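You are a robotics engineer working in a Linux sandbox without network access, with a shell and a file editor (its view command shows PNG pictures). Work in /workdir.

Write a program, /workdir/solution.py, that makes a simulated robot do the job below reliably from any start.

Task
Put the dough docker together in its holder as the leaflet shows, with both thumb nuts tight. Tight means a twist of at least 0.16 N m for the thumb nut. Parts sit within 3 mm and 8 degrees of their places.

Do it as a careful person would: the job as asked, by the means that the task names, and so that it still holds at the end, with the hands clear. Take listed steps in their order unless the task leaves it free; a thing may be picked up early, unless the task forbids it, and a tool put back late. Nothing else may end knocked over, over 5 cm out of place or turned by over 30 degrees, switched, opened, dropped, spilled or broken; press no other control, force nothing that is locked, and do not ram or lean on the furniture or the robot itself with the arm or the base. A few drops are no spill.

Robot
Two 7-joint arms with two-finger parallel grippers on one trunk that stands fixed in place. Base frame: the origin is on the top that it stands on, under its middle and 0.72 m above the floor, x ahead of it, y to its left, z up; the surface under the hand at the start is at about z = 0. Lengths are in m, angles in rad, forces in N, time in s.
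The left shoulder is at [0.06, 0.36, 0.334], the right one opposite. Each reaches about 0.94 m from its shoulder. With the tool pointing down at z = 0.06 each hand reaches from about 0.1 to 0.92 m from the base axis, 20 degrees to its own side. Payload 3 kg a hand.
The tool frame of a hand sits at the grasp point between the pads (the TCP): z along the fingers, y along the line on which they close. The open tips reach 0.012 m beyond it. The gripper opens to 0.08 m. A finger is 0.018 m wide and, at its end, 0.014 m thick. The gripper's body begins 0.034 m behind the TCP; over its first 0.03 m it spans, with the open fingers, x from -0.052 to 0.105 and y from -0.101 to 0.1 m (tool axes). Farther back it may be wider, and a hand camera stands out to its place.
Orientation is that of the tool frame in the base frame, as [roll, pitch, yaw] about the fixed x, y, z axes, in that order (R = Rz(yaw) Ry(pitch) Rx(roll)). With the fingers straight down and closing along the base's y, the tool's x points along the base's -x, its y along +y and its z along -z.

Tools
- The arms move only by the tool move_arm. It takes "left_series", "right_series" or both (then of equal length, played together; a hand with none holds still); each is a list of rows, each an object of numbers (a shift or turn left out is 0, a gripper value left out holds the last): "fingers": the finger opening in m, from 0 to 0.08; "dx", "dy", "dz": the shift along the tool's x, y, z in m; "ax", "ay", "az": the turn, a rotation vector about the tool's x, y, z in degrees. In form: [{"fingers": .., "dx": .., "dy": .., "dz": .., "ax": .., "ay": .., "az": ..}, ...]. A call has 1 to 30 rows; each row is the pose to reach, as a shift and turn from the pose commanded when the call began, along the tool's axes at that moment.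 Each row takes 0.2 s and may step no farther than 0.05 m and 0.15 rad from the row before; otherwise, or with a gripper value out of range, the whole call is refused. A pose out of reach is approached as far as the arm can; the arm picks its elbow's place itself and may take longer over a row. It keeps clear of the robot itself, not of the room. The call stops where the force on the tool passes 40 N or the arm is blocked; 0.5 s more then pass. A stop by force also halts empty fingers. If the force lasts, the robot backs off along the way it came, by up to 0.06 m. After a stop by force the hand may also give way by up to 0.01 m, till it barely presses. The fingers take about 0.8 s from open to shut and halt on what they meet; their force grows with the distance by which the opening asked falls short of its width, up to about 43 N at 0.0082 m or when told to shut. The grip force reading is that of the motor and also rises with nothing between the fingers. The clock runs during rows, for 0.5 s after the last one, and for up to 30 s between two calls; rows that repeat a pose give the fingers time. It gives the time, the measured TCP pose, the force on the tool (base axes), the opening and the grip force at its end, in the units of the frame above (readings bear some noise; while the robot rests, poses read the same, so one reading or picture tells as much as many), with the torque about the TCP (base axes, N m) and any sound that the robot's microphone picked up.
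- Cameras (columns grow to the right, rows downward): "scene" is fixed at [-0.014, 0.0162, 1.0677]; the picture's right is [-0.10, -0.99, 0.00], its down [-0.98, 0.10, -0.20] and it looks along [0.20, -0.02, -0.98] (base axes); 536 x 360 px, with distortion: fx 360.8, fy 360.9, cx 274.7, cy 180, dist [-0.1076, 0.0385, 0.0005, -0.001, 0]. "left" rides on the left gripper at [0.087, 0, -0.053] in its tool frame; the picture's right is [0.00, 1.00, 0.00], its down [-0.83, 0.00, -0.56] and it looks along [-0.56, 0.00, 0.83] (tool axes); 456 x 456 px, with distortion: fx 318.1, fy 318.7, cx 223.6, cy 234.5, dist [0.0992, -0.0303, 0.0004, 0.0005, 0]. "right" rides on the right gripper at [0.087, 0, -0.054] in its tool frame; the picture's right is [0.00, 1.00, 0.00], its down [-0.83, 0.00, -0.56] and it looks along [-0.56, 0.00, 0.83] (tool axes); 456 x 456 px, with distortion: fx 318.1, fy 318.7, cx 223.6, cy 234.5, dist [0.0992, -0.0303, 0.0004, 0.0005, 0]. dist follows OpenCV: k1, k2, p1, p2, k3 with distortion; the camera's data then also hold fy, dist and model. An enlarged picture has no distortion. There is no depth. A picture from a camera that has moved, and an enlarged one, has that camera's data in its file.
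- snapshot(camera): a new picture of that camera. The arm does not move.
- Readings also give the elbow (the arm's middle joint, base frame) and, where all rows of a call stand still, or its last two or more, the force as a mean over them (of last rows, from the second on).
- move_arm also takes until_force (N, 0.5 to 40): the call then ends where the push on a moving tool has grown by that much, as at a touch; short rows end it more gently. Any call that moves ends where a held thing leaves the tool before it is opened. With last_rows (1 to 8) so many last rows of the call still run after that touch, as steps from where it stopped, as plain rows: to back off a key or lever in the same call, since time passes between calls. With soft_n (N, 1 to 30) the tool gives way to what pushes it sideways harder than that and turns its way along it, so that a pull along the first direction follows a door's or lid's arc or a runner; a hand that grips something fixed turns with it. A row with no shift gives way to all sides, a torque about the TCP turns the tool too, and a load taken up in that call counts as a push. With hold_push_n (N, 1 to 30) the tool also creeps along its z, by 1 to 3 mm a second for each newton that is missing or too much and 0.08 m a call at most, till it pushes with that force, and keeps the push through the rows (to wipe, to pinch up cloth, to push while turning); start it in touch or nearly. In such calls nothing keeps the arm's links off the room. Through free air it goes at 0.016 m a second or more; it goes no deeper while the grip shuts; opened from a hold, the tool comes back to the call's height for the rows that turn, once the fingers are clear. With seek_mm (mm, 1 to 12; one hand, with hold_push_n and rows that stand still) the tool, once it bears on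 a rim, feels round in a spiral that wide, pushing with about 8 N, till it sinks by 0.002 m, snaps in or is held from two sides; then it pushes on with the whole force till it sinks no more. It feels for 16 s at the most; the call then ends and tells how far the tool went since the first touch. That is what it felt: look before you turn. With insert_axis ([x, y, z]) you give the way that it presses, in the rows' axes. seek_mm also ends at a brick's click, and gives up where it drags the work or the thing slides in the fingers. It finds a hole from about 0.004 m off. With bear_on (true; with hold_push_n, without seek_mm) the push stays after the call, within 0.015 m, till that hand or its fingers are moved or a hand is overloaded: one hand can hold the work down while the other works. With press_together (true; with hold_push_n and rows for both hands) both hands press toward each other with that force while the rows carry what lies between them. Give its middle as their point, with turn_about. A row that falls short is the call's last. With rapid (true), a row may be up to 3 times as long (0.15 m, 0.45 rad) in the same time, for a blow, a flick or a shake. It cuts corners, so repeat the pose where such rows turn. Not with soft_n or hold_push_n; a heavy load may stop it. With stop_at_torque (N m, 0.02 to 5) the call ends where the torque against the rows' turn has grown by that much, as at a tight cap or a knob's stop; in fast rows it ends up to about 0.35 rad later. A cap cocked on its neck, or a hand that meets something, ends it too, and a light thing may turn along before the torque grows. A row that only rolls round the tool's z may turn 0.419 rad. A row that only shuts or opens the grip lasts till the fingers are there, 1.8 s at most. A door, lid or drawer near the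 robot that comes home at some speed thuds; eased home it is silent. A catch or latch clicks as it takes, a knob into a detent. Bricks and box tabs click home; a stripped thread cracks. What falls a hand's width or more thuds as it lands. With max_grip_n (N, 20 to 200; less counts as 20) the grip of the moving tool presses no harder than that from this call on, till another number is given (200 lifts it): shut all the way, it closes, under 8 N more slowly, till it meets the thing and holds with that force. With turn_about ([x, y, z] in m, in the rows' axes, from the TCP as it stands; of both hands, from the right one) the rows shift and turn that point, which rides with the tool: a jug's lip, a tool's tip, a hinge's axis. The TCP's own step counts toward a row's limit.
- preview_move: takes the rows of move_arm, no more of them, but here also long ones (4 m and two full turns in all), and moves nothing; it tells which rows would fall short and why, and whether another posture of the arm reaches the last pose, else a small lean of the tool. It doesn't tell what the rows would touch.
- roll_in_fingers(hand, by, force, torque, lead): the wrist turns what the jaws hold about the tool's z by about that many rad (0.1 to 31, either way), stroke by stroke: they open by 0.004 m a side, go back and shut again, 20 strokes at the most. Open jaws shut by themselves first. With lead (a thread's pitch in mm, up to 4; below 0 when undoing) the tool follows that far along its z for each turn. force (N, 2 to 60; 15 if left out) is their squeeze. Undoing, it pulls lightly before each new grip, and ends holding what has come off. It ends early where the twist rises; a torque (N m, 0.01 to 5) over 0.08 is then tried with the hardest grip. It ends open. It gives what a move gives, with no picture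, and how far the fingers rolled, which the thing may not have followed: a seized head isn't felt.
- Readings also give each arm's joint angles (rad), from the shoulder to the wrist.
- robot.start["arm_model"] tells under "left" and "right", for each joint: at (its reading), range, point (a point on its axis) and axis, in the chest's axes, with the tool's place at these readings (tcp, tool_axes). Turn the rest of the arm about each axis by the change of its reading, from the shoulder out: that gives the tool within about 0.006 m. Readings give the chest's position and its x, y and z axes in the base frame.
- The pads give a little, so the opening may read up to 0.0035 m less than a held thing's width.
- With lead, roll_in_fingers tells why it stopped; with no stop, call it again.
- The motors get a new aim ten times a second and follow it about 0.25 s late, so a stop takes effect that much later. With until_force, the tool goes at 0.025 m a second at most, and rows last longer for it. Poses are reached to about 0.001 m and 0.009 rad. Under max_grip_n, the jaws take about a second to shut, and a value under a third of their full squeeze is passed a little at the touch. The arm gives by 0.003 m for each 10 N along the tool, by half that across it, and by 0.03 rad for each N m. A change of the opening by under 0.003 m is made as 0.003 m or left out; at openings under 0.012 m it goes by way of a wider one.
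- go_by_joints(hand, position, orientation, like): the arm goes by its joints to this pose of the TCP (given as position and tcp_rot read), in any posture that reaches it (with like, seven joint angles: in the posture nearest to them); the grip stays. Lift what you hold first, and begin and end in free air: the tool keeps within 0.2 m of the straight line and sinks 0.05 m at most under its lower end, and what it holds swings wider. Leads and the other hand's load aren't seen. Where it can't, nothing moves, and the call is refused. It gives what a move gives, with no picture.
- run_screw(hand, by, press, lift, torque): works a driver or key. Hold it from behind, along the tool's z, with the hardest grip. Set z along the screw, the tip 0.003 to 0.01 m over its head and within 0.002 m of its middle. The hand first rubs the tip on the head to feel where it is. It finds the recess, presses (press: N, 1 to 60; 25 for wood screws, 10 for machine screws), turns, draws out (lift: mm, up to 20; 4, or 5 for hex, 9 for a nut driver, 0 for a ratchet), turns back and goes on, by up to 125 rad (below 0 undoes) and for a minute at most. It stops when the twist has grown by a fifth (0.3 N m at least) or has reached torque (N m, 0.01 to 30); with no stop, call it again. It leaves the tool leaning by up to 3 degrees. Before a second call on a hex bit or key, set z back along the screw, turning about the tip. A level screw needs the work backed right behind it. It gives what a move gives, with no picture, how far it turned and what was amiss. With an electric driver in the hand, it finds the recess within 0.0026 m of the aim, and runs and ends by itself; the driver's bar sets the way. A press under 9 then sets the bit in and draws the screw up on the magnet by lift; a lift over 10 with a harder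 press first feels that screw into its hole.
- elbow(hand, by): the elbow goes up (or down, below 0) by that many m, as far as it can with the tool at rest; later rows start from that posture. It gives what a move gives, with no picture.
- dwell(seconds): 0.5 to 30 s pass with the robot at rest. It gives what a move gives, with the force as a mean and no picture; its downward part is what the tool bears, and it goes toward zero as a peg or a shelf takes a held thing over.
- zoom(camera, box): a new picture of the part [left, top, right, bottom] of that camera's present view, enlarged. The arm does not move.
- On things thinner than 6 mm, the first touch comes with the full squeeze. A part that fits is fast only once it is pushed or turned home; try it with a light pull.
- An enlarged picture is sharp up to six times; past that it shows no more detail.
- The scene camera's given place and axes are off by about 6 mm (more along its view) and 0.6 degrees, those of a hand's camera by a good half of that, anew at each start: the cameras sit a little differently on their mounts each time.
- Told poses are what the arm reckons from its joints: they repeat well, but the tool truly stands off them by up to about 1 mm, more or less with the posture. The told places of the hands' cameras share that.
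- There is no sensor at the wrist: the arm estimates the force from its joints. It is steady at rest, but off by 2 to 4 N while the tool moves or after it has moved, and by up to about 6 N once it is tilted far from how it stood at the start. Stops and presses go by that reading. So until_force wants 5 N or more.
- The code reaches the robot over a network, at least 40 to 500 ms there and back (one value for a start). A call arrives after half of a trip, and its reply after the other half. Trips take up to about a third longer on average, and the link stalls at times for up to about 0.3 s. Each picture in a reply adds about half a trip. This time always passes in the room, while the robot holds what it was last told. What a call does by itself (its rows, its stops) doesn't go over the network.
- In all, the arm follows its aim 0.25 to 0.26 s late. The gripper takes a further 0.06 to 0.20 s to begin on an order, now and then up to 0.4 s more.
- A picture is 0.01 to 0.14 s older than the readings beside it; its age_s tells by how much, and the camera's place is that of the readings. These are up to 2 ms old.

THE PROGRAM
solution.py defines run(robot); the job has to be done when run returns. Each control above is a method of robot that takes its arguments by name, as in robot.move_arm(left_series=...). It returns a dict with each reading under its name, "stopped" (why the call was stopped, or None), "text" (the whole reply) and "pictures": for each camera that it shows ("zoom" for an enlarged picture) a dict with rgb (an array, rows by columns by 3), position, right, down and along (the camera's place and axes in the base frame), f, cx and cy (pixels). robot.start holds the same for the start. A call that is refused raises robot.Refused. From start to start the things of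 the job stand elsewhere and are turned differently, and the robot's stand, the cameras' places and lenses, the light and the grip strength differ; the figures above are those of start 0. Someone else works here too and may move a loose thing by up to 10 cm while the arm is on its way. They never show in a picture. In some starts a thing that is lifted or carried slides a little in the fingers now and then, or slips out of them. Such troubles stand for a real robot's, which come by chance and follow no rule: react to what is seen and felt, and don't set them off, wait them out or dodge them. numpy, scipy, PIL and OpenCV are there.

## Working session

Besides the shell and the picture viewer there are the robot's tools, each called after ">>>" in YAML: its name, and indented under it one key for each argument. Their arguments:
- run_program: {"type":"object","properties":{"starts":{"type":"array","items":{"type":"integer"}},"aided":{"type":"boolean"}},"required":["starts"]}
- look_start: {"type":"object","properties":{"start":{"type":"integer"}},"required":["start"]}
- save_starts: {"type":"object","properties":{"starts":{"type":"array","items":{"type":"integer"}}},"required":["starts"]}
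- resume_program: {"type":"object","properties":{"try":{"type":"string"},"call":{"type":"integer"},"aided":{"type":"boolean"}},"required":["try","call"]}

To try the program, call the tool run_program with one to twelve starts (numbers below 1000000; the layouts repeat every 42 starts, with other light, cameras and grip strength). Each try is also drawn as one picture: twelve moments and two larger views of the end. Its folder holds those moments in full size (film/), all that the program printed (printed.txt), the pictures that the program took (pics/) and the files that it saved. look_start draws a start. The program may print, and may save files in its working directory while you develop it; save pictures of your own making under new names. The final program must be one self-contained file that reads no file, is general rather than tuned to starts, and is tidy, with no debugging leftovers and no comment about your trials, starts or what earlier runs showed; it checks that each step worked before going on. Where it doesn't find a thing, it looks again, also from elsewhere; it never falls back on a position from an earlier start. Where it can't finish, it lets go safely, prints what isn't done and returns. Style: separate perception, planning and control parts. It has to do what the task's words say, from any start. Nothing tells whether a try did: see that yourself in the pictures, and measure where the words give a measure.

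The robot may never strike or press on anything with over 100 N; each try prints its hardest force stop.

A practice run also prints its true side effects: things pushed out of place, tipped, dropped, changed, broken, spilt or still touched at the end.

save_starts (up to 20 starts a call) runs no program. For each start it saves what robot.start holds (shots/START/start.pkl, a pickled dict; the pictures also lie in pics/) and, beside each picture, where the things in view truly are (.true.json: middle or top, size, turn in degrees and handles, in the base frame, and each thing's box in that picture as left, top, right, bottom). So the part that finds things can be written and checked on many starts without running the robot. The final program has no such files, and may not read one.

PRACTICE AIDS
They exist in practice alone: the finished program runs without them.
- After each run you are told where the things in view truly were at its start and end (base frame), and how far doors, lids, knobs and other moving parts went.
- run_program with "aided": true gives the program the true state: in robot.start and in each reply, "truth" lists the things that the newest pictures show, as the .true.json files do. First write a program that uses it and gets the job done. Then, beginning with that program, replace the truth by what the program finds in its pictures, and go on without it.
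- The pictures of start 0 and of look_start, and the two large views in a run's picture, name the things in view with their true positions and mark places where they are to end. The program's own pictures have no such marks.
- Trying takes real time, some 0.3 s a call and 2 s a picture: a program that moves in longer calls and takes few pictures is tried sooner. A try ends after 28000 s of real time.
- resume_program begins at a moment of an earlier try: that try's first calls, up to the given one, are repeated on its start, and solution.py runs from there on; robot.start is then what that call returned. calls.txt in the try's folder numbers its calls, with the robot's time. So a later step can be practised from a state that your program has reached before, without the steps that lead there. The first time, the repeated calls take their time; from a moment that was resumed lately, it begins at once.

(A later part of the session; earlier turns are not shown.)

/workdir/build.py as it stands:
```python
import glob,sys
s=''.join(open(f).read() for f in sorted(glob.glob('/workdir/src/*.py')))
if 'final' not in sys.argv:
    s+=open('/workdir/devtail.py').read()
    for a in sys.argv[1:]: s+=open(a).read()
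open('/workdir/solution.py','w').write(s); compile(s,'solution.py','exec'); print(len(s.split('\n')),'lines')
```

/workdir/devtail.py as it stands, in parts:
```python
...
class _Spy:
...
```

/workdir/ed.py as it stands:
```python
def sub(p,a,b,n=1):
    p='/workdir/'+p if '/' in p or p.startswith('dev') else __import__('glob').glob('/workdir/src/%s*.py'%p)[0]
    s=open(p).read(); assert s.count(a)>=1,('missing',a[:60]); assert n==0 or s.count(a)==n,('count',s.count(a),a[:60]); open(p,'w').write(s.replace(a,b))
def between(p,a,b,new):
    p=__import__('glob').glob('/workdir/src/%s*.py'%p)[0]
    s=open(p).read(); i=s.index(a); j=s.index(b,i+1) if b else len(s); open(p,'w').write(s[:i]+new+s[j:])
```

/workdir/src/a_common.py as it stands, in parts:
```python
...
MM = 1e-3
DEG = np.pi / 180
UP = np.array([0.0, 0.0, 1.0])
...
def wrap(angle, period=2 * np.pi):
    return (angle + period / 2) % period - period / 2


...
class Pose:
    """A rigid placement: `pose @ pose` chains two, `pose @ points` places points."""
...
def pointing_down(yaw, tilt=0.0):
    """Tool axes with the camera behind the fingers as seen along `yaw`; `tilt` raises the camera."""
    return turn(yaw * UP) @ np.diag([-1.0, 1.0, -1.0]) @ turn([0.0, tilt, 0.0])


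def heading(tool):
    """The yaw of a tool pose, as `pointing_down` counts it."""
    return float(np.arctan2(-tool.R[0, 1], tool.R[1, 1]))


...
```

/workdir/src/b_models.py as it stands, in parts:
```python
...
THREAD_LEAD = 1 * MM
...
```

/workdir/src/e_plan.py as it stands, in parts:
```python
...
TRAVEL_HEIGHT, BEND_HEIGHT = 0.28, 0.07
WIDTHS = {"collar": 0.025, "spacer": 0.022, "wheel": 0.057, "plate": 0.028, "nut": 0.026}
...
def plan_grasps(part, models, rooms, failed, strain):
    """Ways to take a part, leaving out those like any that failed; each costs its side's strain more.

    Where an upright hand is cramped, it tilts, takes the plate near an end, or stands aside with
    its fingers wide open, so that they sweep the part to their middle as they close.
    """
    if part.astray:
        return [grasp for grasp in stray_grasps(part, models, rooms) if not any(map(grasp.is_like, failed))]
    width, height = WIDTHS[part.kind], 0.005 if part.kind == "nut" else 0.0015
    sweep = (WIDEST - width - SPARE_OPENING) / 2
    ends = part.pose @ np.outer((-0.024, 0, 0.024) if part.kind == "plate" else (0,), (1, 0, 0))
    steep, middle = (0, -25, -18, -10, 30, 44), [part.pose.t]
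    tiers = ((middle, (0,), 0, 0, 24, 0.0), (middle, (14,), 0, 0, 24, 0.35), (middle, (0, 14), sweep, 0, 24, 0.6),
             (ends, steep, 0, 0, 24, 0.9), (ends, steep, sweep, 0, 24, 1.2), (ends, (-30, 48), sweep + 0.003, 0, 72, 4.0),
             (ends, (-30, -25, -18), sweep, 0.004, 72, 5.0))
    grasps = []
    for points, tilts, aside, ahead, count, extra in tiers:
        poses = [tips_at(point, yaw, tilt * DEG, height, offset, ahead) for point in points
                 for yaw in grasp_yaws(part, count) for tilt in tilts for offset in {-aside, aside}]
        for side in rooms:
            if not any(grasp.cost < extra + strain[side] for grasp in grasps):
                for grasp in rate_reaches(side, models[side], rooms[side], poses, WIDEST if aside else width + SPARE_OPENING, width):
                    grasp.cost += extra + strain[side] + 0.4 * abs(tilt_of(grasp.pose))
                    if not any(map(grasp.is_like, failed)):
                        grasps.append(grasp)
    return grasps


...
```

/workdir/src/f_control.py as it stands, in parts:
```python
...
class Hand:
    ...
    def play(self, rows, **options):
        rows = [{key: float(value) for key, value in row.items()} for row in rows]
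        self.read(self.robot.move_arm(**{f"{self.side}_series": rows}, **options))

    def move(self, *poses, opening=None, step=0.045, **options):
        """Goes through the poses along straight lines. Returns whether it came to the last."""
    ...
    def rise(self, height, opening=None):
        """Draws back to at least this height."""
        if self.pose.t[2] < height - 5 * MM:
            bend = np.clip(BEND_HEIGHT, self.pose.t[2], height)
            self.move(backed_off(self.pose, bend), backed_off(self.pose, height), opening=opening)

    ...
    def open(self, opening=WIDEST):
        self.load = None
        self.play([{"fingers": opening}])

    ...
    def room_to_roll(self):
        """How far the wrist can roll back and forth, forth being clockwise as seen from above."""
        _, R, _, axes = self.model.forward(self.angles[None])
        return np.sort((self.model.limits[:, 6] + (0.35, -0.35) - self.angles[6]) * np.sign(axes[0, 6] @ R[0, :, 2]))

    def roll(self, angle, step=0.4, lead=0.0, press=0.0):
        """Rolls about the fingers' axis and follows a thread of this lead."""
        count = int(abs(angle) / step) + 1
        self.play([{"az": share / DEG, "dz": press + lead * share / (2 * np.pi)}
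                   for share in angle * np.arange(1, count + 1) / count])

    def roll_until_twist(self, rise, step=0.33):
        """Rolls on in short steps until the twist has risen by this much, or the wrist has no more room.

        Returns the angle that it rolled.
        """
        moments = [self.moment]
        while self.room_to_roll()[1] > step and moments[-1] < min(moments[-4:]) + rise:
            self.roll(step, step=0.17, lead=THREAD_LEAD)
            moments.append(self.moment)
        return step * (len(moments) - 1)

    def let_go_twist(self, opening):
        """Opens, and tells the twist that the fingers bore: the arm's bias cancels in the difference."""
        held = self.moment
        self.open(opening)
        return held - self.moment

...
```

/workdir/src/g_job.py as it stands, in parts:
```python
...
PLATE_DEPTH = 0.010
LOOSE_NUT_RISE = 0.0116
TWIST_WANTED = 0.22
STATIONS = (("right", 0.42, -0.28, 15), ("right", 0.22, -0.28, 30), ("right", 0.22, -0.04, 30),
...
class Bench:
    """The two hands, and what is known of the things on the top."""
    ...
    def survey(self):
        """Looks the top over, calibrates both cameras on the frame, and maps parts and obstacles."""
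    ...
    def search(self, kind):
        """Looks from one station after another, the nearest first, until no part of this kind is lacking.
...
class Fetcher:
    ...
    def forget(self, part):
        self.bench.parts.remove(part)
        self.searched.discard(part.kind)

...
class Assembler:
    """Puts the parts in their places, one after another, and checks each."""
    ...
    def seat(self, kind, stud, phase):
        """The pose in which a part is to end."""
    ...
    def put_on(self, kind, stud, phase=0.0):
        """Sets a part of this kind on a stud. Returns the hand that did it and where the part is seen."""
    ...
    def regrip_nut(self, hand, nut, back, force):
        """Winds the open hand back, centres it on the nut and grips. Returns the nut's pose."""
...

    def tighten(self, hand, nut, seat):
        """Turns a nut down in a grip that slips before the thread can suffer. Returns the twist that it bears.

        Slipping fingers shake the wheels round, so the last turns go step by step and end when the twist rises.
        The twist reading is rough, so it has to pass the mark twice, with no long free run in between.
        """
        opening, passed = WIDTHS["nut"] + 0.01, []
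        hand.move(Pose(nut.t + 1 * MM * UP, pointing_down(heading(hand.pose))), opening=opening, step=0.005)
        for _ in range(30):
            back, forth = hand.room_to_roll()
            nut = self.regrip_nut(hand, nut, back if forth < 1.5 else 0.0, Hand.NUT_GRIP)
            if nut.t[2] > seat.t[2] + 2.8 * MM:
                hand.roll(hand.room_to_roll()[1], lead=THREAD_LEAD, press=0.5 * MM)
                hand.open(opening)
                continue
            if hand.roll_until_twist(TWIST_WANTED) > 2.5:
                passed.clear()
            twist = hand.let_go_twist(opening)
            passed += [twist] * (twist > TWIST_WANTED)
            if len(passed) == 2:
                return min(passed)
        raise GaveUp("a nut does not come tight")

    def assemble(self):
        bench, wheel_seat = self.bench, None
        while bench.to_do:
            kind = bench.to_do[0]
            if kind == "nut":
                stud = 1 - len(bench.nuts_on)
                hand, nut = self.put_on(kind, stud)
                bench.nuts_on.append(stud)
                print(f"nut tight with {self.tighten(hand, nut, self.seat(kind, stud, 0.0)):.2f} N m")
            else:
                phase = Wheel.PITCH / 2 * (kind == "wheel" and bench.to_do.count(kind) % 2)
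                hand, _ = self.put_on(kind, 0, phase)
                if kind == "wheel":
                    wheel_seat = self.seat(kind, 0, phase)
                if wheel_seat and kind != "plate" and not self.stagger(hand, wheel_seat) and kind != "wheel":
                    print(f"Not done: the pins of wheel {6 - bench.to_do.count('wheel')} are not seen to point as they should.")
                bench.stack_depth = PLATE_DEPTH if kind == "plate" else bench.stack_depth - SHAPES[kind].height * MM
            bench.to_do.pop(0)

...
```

```bash
cd /workdir; cat > hook_n.py <<'E'

_read0 = Hand.read
def _read(self, reply):
    self.gf = reply[self.side + "_grip_force"]; _read0(self, reply)
Hand.read = _read
def run(robot):
    try: _exp(robot)
    except Exception: print(_tb.format_exc()[-700:])
def _exp(robot):
    spy = _Spy(robot); b = Bench(spy); a = Assembler(b); b.survey()
    a.put_on("plate", 0); b.stack_depth = PLATE_DEPTH
    hand, nut = a.put_on("nut", 1); b.nuts_on.append(1); seat = a.seat("nut", 1, 0.0)
    S = dict(nut=nut, y0=None); op = 0.036; out = open("exp.txt", "w")
    def yaw():
        T = [t for t in _TRUTH[0] if "nut" in t["name"] and t["centre"][2] > 0.1]; F = [t for t in _TRUTH[0] if "frame" in t["name"]]
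        if not T: return np.nan
        if S["y0"] is None: S["y0"] = T[0]["yaw"]
        return (S["y0"] - T[0]["yaw"] + 180) % 360 - 180
    def note(tag): print(tag, "%.0f %.1f %.2f %.1f %.0f" % (yaw(), heading(hand.pose) / DEG, hand.moment, hand.width * 1e3, hand.gf), file=out, flush=True)
    def regrip(force, need):
        back, forth = hand.room_to_roll()
        S["nut"] = a.regrip_nut(hand, S["nut"], back + 1.3 if forth < need or back > -1.25 else 0.0, force)
    hand.move(Pose(nut.t + 1 * MM * UP, pointing_down(heading(hand.pose))), opening=op, step=0.005)
    for _ in range(16):
        back, forth = hand.room_to_roll(); S["nut"] = a.regrip_nut(hand, S["nut"], back if forth < 1.5 else 0.0, 22)
        y = yaw(); ang = hand.room_to_roll()[1]; hand.roll(ang, lead=THREAD_LEAD, press=0.3 * MM); hand.open(op)
        miss = abs(wrap((yaw() - y) * DEG - ang)) / DEG
        if miss > 15 and S["nut"].t[2] < seat.t[2] + 2.8 * MM: break
    S["y0"] = None; note("rundown-fast22")
    def undo():
        regrip(200, 0); hand.roll(-55 * DEG, step=0.17); note("undone")
    def curve(tag, n, step):
        for _ in range(n): hand.roll(step * DEG); note(tag)
        hand.open(op); note(tag + "-open")
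    def slow(n):
        regrip(22, n * 0.33)
        for _ in range(n): hand.roll(0.33, step=0.17, lead=THREAD_LEAD); note("slow")
        hand.open(op); note("slow-open")
    def fast():
        regrip(22, 1.7); hand.roll(1.59); note("fast"); hand.open(op)
    def rapid():
        regrip(22, 1.8); hand.play([{"az": 50}, {"az": 100}], rapid=True); note("rapid"); hand.open(op)
    undo(); curve("curve", 30, 2.2)
    undo(); hand.open(op); slow(7); slow(4); fast(); fast(); rapid(); rapid()
    regrip(200, 0.6); note("hard-shut"); curve("hard", 12, 1.5)
    undo(); curve("curve", 26, 2.5)
    hand.rise(TRAVEL_HEIGHT)
E
python3 build.py hook_n.py
```

```text
2354 lines
```

>>> run_program:
  starts: [0,25,32]
  aided: true

```text
start 0: the program ran to its end; ended at 366 s after 252 calls; force stops 0; side effects: docker nut is still touched; picture: runs/036_start0/film.png
truly, at the start (base frame, m): brass collar middle [0.154, 0.058, 0.005], turned 38.0 degrees; pin wheel middle [0.239, 0.174, 0.005], turned 106.0 degrees; red spacer middle [0.131, 0.14, 0.005], turned -85.0 degrees; pin wheel middle [0.136, 0.244, 0.005], turned 179.0 degrees; red spacer middle [0.372, 0.076, 0.005], turned 97.0 degrees; pin wheel middle [0.326, 0.142, 0.005], turned -2.0 degrees; red spacer middle [0.409, -0.275, 0.005], turned 20.0 degrees; pin wheel middle [0.407, -0.135, 0.005], turned 64.0 degrees; red spacer middle [0.094, 0.059, 0.005], turned 17.0 degrees; pin wheel middle [0.463, 0.122, 0.005], turned -86.0 degrees; red spacer middle [0.227, -0.338, 0.005], turned -142.0 degrees; pin wheel middle [0.243, 0.29, 0.005], turned 68.0 degrees; brass collar middle [0.134, -0.079, 0.005], turned 123.0 degrees; side plate middle [0.315, -0.106, 0.005], turned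 147.0 degrees; thumb nut middle [0.193, -0.187, 0.008], turned -100.0 degrees; thumb nut middle [0.251, -0.089, 0.008], turned -168.0 degrees
truly, at the end (base frame, m): brass collar middle [0.154, 0.058, 0.005], turned 38.0 degrees; red spacer middle [0.131, 0.14, 0.005], turned -85.0 degrees; pin wheel middle [0.136, 0.244, 0.005], turned 179.0 degrees; red spacer middle [0.409, -0.275, 0.005], turned 20.0 degrees; pin wheel middle [0.407, -0.135, 0.005], turned 64.0 degrees; red spacer middle [0.094, 0.059, 0.005], turned 17.0 degrees; red spacer middle [0.227, -0.338, 0.005], turned -142.0 degrees; brass collar middle [0.134, -0.079, 0.005], turned 123.0 degrees; side plate middle [0.256, 0.021, 0.148], turned 89.0 degrees; thumb nut middle [0.193, -0.187, 0.008], turned -100.0 degrees; thumb nut middle [0.282, 0.021, 0.161], turned -57.0 degrees; docker frame middle [0.324, 0.02, 0.086], turned -90.0 degrees; docker leaflet middle [0.576, -0.175, 0.12], turned -90.0 degrees; chilli jar middle [0.205, 0.37, 0.043], turned -92.0 degrees
 regrip(22, 1.8); hand.play([{"az": 50}, {"az": 100}], rapid=True); note("rapid"); hand.open(op)
                     ~~~~~~~~~^^^^^^^^^^^^^^^^^^^^^^^^^^^^^^^^^^^^^^^
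  File "solution.py", line 1414, in play
    self.read(self.robot.move_arm(**{f"{self.side}_series": rows}, **options))
              ~~~~~~~~~~~~~~~~~~~^^^^^^^^^^^^^^^^^^^^^^^^^^^^^^^^^^^^^^^^^^^^
  File "solution.py", line 2211, in call
    try: r = f(**kw)
             ~^^^^^^
           ~~~~~~~~~~~~^^
Refused: row 1 steps farther than a row can; nothing moved

start 25: the program ran to its end; ended at 350 s after 245 calls; force stops 0; side effects: docker nut is still touched; picture: runs/036_start25/film.png
truly, at the start (base frame, m): brass collar middle [0.381, -0.198, 0.005], turned 73.0 degrees; pin wheel middle [0.607, 0.243, 0.005], turned -37.0 degrees; red spacer middle [0.383, -0.116, 0.005], turned -175.0 degrees; pin wheel middle [0.232, 0.28, 0.005], turned 21.0 degrees; red spacer middle [0.086, 0.003, 0.005], turned -34.0 degrees; pin wheel middle [0.372, 0.188, 0.005], turned 155.0 degrees; red spacer middle [0.2, -0.014, 0.005], turned -82.0 degrees; pin wheel middle [0.361, 0.331, 0.005], turned -152.0 degrees; red spacer middle [0.432, -0.022, 0.005], turned 89.0 degrees; pin wheel middle [0.542, 0.061, 0.005], turned 165.0 degrees; red spacer middle [0.468, 0.16, 0.005], turned -176.0 degrees; pin wheel middle [0.143, 0.141, 0.005], turned 29.0 degrees; brass collar middle [0.209, -0.216, 0.005], turned 51.0 degrees; side plate middle [0.298, -0.137, 0.005], turned -174.0 degrees; thumb nut middle [0.263, -0.056, 0.008], turned -68.0 degrees; thumb nut middle [0.23, -0.123, 0.008], turned 148.0 degrees
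truly, at the end (base frame, m): brass collar middle [0.381, -0.198, 0.005], turned 73.0 degrees; pin wheel middle [0.607, 0.243, 0.005], turned -37.0 degrees; red spacer middle [0.383, -0.116, 0.005], turned -175.0 degrees; pin wheel middle [0.232, 0.28, 0.005], turned 21.0 degrees; red spacer middle [0.086, 0.003, 0.005], turned -34.0 degrees; red spacer middle [0.2, -0.014, 0.005], turned -82.0 degrees; pin wheel middle [0.542, 0.061, 0.005], turned 165.0 degrees; red spacer middle [0.468, 0.16, 0.005], turned -176.0 degrees; pin wheel middle [0.143, 0.141, 0.005], turned 29.0 degrees; brass collar middle [0.209, -0.216, 0.005], turned 51.0 degrees; side plate middle [0.306, 0.071, 0.148], turned -91.0 degrees; thumb nut middle [0.332, 0.07, 0.161], turned -36.0 degrees; thumb nut middle [0.23, -0.123, 0.008], turned 148.0 degrees; docker frame middle [0.374, 0.07, 0.086], turned -90.0 degrees; chilli jar middle [0.255, 0.42, 0.043], turned -92.0 degrees; docker leaflet middle [0.574, -0.247, 0.12], turned -97.0 degrees
 regrip(22, 1.8); hand.play([{"az": 50}, {"az": 100}], rapid=True); note("rapid"); hand.open(op)
                     ~~~~~~~~~^^^^^^^^^^^^^^^^^^^^^^^^^^^^^^^^^^^^^^^
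  File "solution.py", line 1414, in play
    self.read(self.robot.move_arm(**{f"{self.side}_series": rows}, **options))
              ~~~~~~~~~~~~~~~~~~~^^^^^^^^^^^^^^^^^^^^^^^^^^^^^^^^^^^^^^^^^^^^
  File "solution.py", line 2211, in call
    try: r = f(**kw)
             ~^^^^^^
           ~~~~~~~~~~~~^^
Refused: row 1 steps farther than a row can; nothing moved

start 32: the program ran to its end; ended at 368 s after 255 calls; force stops 0; side effects: docker nut is still touched; picture: runs/036_start32/film.png
truly, at the start (base frame, m): brass collar middle [0.241, -0.209, 0.005], turned 170.0 degrees; pin wheel middle [0.324, 0.03, 0.005], turned -126.0 degrees; pin wheel middle [0.295, 0.129, 0.005], turned -145.0 degrees; red spacer middle [0.361, -0.359, 0.005], turned 63.0 degrees; red spacer middle [0.234, -0.068, 0.005], turned -148.0 degrees; pin wheel middle [0.565, -0.08, 0.005], turned 55.0 degrees; red spacer middle [0.291, -0.048, 0.005], turned -1.0 degrees; pin wheel middle [0.36, -0.061, 0.005], turned -87.0 degrees; red spacer middle [0.437, -0.383, 0.005], turned -131.0 degrees; pin wheel middle [0.647, 0.022, 0.005], turned 109.0 degrees; brass collar middle [0.41, 0.012, 0.005], turned -41.0 degrees; side plate middle [0.333, -0.266, 0.005], turned 78.0 degrees; thumb nut middle [0.426, -0.251, 0.008], turned -92.0 degrees; thumb nut middle [0.482, -0.208, 0.008], turned 24.0 degrees; oil cruet middle [0.425, 0.22, 0.063], turned -85.0 degrees; vinegar cruet middle [0.425, 0.305, 0.063], turned -94.0 degrees
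truly, at the end (base frame, m): brass collar middle [0.241, -0.209, 0.005], turned 170.0 degrees; pin wheel middle [0.324, 0.03, 0.005], turned -126.0 degrees; pin wheel middle [0.295, 0.129, 0.005], turned -145.0 degrees; red spacer middle [0.361, -0.359, 0.005], turned 63.0 degrees; red spacer middle [0.234, -0.068, 0.005], turned -148.0 degrees; pin wheel middle [0.565, -0.08, 0.005], turned 55.0 degrees; red spacer middle [0.291, -0.048, 0.005], turned -1.0 degrees; pin wheel middle [0.36, -0.061, 0.005], turned -87.0 degrees; red spacer middle [0.437, -0.383, 0.005], turned -131.0 degrees; pin wheel middle [0.647, 0.022, 0.005], turned 109.0 degrees; brass collar middle [0.41, 0.012, 0.005], turned -41.0 degrees; side plate middle [0.306, -0.129, 0.148], turned 90.0 degrees; thumb nut middle [0.333, -0.13, 0.161], turned 123.0 degrees; thumb nut middle [0.482, -0.208, 0.008], turned 24.0 degrees; docker frame middle [0.374, -0.13, 0.086], turned -90.0 degrees; garlic jar middle [0.34, 0.22, 0.043], turned -88.0 degrees
 regrip(22, 1.8); hand.play([{"az": 50}, {"az": 100}], rapid=True); note("rapid"); hand.open(op)
                     ~~~~~~~~~^^^^^^^^^^^^^^^^^^^^^^^^^^^^^^^^^^^^^^^
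  File "solution.py", line 1414, in play
    self.read(self.robot.move_arm(**{f"{self.side}_series": rows}, **options))
              ~~~~~~~~~~~~~~~~~~~^^^^^^^^^^^^^^^^^^^^^^^^^^^^^^^^^^^^^^^^^^^^
  File "solution.py", line 2211, in call
    try: r = f(**kw)
             ~^^^^^^
           ~~~~~~~~~~~~^^
Refused: row 1 steps farther than a row can; nothing moved
```

```bash
cd /workdir; for s in 0 25 32; do echo == $s; awk '{if($1!=t){printf "\n%s: ",$1; t=$1} printf "%s/%s/%s/%s  ",$2,$4,$5,$6}' runs/036_start$s/exp.txt; echo; done
```

```text
== 0

rundown-fast22: 0/-0.08/35.9/0  
undone: -55/-0.03/24.6/44  
curve: -53/-0.01/24.6/43  -51/-0.05/24.6/43  -49/-0.05/24.6/43  -47/-0.04/24.6/43  -44/-0.02/24.6/43  -42/-0.01/24.6/43  -40/0.00/24.6/43  -38/0.05/24.6/42  -36/-0.04/24.6/43  -33/-0.02/24.6/43  -31/0.04/24.6/43  -29/0.06/24.6/43  -27/0.06/24.6/43  -25/-0.01/24.6/43  -22/-0.06/24.6/43  -20/-0.08/24.6/43  -18/-0.03/24.6/43  -16/0.04/24.6/43  -13/0.00/24.6/43  -12/0.12/24.6/43  -10/0.12/24.6/43  -8/0.15/24.6/43  -6/0.23/24.6/43  -5/0.22/24.6/43  -3/0.21/24.6/43  -1/0.16/24.6/43  1/0.18/24.6/43  2/0.30/24.6/43  4/0.38/24.6/43  6/0.30/24.6/43  
curve-open: 5/0.01/36.5/0  
undone: -50/0.00/24.8/43  
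slow: -31/-0.05/25.4/19  -12/0.07/25.4/19  -10/0.12/24.8/20  1/0.12/25.1/22  2/0.01/24.8/21  2/0.14/25.4/23  2/0.04/24.8/21  
slow-open: 2/-0.10/35.9/0  
slow: 2/-0.01/25.1/22  3/0.04/25.4/22  3/0.13/24.8/20  3/0.01/25.4/23  
slow-open: 2/-0.06/36.2/0  
fast: 4/0.04/25.1/21  4/-0.02/25.1/21  
== 25

rundown-fast22: 0/-0.06/36.2/0  
undone: -49/0.07/24.5/38  
curve: -46/0.10/24.5/38  -44/0.03/24.5/38  -42/-0.01/24.5/38  -39/0.03/24.5/38  -37/0.02/24.5/38  -35/0.01/24.5/38  -33/-0.05/24.5/38  -31/-0.02/24.5/38  -29/-0.02/24.5/38  -26/0.06/24.5/38  -24/0.06/24.5/38  -22/0.04/24.5/38  -20/-0.03/24.5/38  -18/-0.03/24.5/39  -15/-0.01/24.5/38  -14/0.07/24.5/38  -11/0.08/24.5/38  -9/0.12/24.5/38  -7/0.14/24.5/38  -5/0.18/24.5/38  -3/0.30/24.5/38  -1/0.28/24.5/38  1/0.24/24.5/38  2/0.32/24.6/38  4/0.33/24.6/38  6/0.34/24.6/38  7/0.40/24.6/38  8/0.45/24.7/38  9/0.24/24.8/38  9/0.45/25.0/38  
curve-open: 9/0.00/35.9/0  
undone: -43/-0.02/24.5/38  
slow: -24/0.06/25.3/22  -14/-0.12/25.0/21  -1/0.23/24.8/20  0/-0.03/25.3/22  0/0.20/25.2/22  0/-0.01/24.8/20  0/0.02/25.4/22  
slow-open: 0/-0.03/36.2/0  
slow: 1/0.17/25.0/21  1/0.09/25.1/22  1/0.22/25.4/22  1/0.10/24.8/20  
slow-open: 2/0.01/35.8/0  
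fast: 4/0.11/25.1/21  4/0.19/25.2/23  
== 32

rundown-fast22: 0/0.08/35.9/0  
undone: -55/0.02/24.6/43  
curve: -53/0.01/24.6/43  -51/0.04/24.6/43  -49/0.00/24.6/43  -47/0.04/24.6/43  -45/0.01/24.6/42  -42/0.05/24.6/43  -40/0.03/24.6/43  -38/0.08/24.6/43  -36/0.13/24.6/43  -34/0.16/24.6/44  -31/0.18/24.6/43  -29/0.12/24.6/43  -27/0.13/24.6/43  -25/0.11/24.6/43  -23/0.15/24.6/43  -21/0.07/24.4/43  -19/0.16/24.4/42  -17/0.17/24.4/43  -15/0.16/24.4/43  -14/0.22/24.4/43  -12/0.20/24.4/43  -10/0.28/24.4/43  -8/0.30/24.4/43  -7/0.30/24.4/43  -5/0.33/24.4/42  -3/0.26/24.4/44  -2/0.44/24.4/43  0/0.40/24.4/43  2/0.36/24.4/44  3/0.30/24.4/43  
curve-open: 3/-0.05/35.5/0  
undone: -48/0.15/24.4/43  
slow: -29/0.08/25.4/21  -20/0.05/24.8/19  -4/0.10/24.8/21  -4/0.10/25.4/19  -3/0.21/25.4/19  -4/0.13/24.8/20  -3/0.11/25.4/23  
slow-open: -3/0.11/36.3/0  
slow: -3/0.27/25.1/19  -3/0.01/25.1/20  -2/0.18/25.4/21  -2/0.11/24.8/18  
slow-open: -3/0.06/35.7/0  
fast: -2/0.33/25.1/22  0/0.06/25.1/21  
```

```bash
cd /workdir; grep -il "crack\|sound" runs/036*/dev.log; cat > p1.py <<'E'
from ed import *
between('f','    def roll_until_twist(','    def let_go_twist(','''    def roll_until_twist(self, rise, step=0.33):
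        """Rolls on in short steps until the twist has risen by this much, or the wrist has no more room.

        Returns the angle that it rolled, and how often the pads were forced apart as they slipped over a rib.
        """
        moments, widths = [self.moment], [self.width]
        while self.room_to_roll()[1] > step and moments[-1] < min(moments[-4:]) + rise:
            self.roll(step, step=0.17, lead=THREAD_LEAD)
            moments.append(self.moment)
            widths.append(self.width)
        return step * (len(moments) - 1), int(np.sum(np.diff(widths[1:]) > 0.25 * MM))

''')
between('g','    def tighten(self','    def assemble(self','''    def tighten(self, hand, nut, seat):
        """Turns a nut down in a grip that slips before the thread can suffer. Returns the twist that it was felt to bear.

        Slipping fingers shake the wheels round, so the last turns go step by step and end when the twist rises.
        The twist reading is rough, so it has to pass the mark twice, with no long free run in between, and
        by a margin unless the fingers are felt to slip: a slipping grip peaks above what is read at rest.
        """
        opening, twists, slips = WIDTHS["nut"] + 0.01, [0.0, 0.0], 0
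        hand.move(Pose(nut.t + 1 * MM * UP, pointing_down(heading(hand.pose))), opening=opening, step=0.005)
        for _ in range(30):
            back, forth = hand.room_to_roll()
            nut = self.regrip_nut(hand, nut, back if forth < 1.5 else 0.0, Hand.NUT_GRIP)
            if nut.t[2] > seat.t[2] + 2.8 * MM:
                hand.roll(hand.room_to_roll()[1], lead=THREAD_LEAD, press=0.5 * MM)
                hand.open(opening)
                continue
            rolled, ribs = hand.roll_until_twist(SURELY_TIGHT)
            if rolled > 2.5 and ribs < 2:
                twists, slips = [0.0, 0.0], 0
            twists, slips = sorted([*twists, hand.let_go_twist(opening)]), slips + ribs
            if twists[-2] > (SURELY_TIGHT if slips < 4 else TIGHT):
                break
        return twists[-2]

''')
sub('g','''                print(f"nut tight with {self.tighten(hand, nut, self.seat(kind, stud, 0.0)):.2f} N m")
''','''                twist = self.tighten(hand, nut, self.seat(kind, stud, 0.0))
                print(f"{'A nut is tight with' if twist > TIGHT else 'Not done: a nut bears only'} {twist:.2f} N m.")
''')
sub('g','TWIST_WANTED = 0.22','TIGHT, SURELY_TIGHT = 0.16, 0.22')
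sub('g','''            if part.astray:
                self.forget(part)

    def put_down''','''            if rakes or part.astray:
                self.forget(part)

    def put_down''')
E
python3 p1.py; grep -n TWIST_WANTED src/*.py devtail.py; cat > t24.py <<'E'
import re,sys,glob,numpy as np
# replays the rib counter on logged strokes: free strokes must show none
for run in sorted(glob.glob('runs/03[0-4]_start*')):
    on=False; w=[]; out=[]; n=0
    for l in open(run+'/dev.log'):
        if '>> tighten' in l: on=True; out.append('|')
        if '<< tighten' in l: on=False
        if not on: continue
        m=re.search(r'move . \[.*?\] h(\S+) t\S+ w(\S+) ',l)
        if m:
            x=float(m.group(2))
            if x<28: w.append(x)
            else: last=w or []; w=[]
        m=re.search(r'twist (\S+)',l)
        if m: out.append('%d:%d:%d'%(len(last)-1,np.sum(np.diff(last[1:])>0.25),round(100*float(m.group(1)))))
    if out: print(run[5:],' '.join(out)[:230])
E
python3 t24.py
```

```text
030_start1 | 3:0:2 3:0:-1 9:0:-3 6:0:0 4:0:0 4:0:-4 5:0:-1 4:0:4 6:0:23 4:2:8 3:1:13 1:0:33 | 12:0:-2 15:0:-16 5:0:33 1:0:6 1:0:21 3:1:34
030_start17 | 9:0:7 6:0:-1 15:0:-2 15:0:26 2:0:11 5:1:26 | 6:0:2 9:0:10 6:0:5 9:0:-8 6:0:-2 9:0:11 4:2:14 1:0:27 2:1:18 6:2:27
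030_start20 | 14:0:3 15:0:0 13:0:40 3:1:28 | 9:0:1 3:0:2 3:0:1 11:0:9 15:0:16 2:1:39 2:1:28
030_start21 | 11:0:6 15:0:-5 15:0:4 2:1:21 8:2:29 2:0:26 | 11:0:1 15:0:-1 15:0:4 3:0:29 2:0:27
030_start25 | 15:0:-3 15:0:2 15:0:0 15:1:42 1:0:35 | 10:0:1 5:0:2 7:0:-2 8:0:-6 15:0:17 1:0:35 2:0:40
030_start35 | 15:0:-4 7:0:-1 7:1:23 1:0:29 | 15:0:5 6:0:0 9:0:-1 12:0:35 1:0:31
030_start41 | 3:0:-1 5:0:1 4:0:-6 6:0:-3 3:0:0 6:0:-2 8:0:0 7:1:-1 1:0:24 5:1:24 | 9:0:1 2:0:-1 3:0:-2 4:0:-1 2:0:1 6:0:-3 4:0:6 11:4:5 3:1:17 12:5:5 15:5:10 11:4:24 7:2:8 1:0:31
030_start6 | 15:0:0 9:0:-4 6:0:-4 11:0:36 2:0:34 | 15:0:-4 15:0:12 1:0:37 2:0:25
031_start16 | 15:0:-4 10:0:0 5:0:-11 12:0:33 1:0:24 | 15:0:-2 2:0:7 3:0:-1 4:0:-2 6:0:-4 11:0:17 1:0:29 3:1:18 2:1:16 1:0:28
031_start28 | 15:0:0 15:0:2 15:0:-8 9:0:4 2:0:29 2:0:22 1:0:19 5:1:34 | 15:0:-10 15:0:-8 12:1:24 2:0:14 2:0:32
031_start30 | 15:0:-9 15:0:-1 12:0:28 1:0:28 | 8:1:2 7:0:0 11:0:-1 6:0:3 7:0:7 1:0:0 3:0:25 2:1:20 3:1:22 3:1:33
031_start31 | 3:0:2 12:0:1 15:0:0 12:0:32 9:4:20 5:1:26 11:5:15 3:1:29 3:1:34 | 5:0:-2 10:0:-11 15:0:7 12:0:28 1:0:26
031_start32 | 15:0:3 15:0:1 14:0:29 2:0:30 | 2:0:-3 13:0:-3 15:0:3 14:0:41 2:1:25
031_start33 | 15:0:0 15:0:-2 10:0:17 1:0:29 1:0:16 4:1:11 1:0:26 | 15:0:2 2:0:-7 5:0:-1 2:0:6 6:0:-1 12:0:35 5:2:19 1:0:32
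031_start36 | 11:0:0 4:0:-2 11:0:7 15:0:14 1:0:32 2:0:22 8:3:25 3:1:25 | 15:0:9 6:0:3 3:0:-4 6:0:-2 12:0:43 6:2:33
032_start2 | 9:0:15 1:0:-4 5:0:7 4:0:-4 11:0:0 15:0:-2 8:0:-4 6:2:29 1:0:34 | 15:0:-11 6:0:4 9:0:7 7:0:5 2:0:20 1:0:12 1:0:23 3:1:23
032_start20 | 13:0:15 11:0:4 6:0:-2 6:0:4 7:0:30 7:3:23 | 10:0:1 5:0:-9 11:0:4 15:0:20 1:0:27 1:0:35
032_start38 | 15:0:-1 15:0:-1 13:0:29 2:0:28 | 15:0:-1 15:0:4 15:2:36 1:0:25
032_start39 | 11:0:5 15:0:3 14:0:34 2:1:20 1:0:27 | 7:0:0 8:0:-2 15:0:-7 10:0:10 1:0:23 1:0:10 1:0:38
032_start40 | 11:0:12 12:0:11 9:0:5 2:0:-4 3:0:0 11:2:24 1:0:32 | 5:0:12 1:0:-1 5:0:-4 5:0:-2 10:0:-3 8:0:-14 5:0:-14 3:0:11 2:0:4 1:0:20 3:1:64 1:0:24
032_start5 | 7:0:-8 6:0:-3 15:0:-9 1:0:3 14:0:-1 2:0:26 2:1:16 3:1:33 | 6:0:6 9:0:1 2:0:-2 12:0:4 13:0:-2 5:0:21 4:1:20 5:2:16 1:0:22 1:0:23 1:0:5 7:2:20 4:1:6 4:1:27
032_start9 | 15:0:-2 15:0:1 2:0:2 11:0:28 1:0:11 6:3:11 3:1:22 5:2:20 2:0:31 | 12:0:-3 15:0:-10 15:0:0 3:1:10 3:1:32 8:2:31 3:1:21 4:2:6 3:1:4 3:2:16 2:1:15 3:1:20 3:1:28
033_start4 | 6:0:0 9:0:-3 3:0:3 12:0:-3 15:0:-2 10:0:23 2:0:24 | 15:0:-1 15:0:-4 15:0:-3 12:0:23 1:0:17 2:1:25
034_start8 | 15:0:-2 15:0:5 13:0:19 10:4:26 2:1:14 10:3:28 5:3:14 2:0:15 13:6:13 1:0:13 6:2:19 3:1:17 5:2:20 2:0:21 5:1:20 7:3:14 7:2:23 8:3:19 1:0:16 3:1:16 8:4:12 6:2:9 1:0:23 2:0:17 5:2:8
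```

```bash
cd /workdir && python3 build.py && python3 -m py_compile solution.py && wc -l src/*.py solution.py && cat build.py && awk 'length>120 {c[FILENAME]++} END{for(f in c) print f, c[f]}' src/*.py
```

```text
2310 lines
    94 src/a_common.py
   216 src/b_models.py
   216 src/c_vision.py
   279 src/d_survey.py
   559 src/e_plan.py
   187 src/f_control.py
   647 src/g_job.py
  2309 solution.py
  4507 total
import glob,sys
s=''.join(open(f).read() for f in sorted(glob.glob('/workdir/src/*.py')))
if 'final' not in sys.argv:
    s+=open('/workdir/devtail.py').read()
    for a in sys.argv[1:]: s+=open(a).read()
open('/workdir/solution.py','w').write(s); compile(s,'solution.py','exec'); print(len(s.split('\n')),'lines')
src/e_plan.py 22
src/g_job.py 12
src/b_models.py 2
src/d_survey.py 7
src/c_vision.py 1
src/f_control.py 5
```

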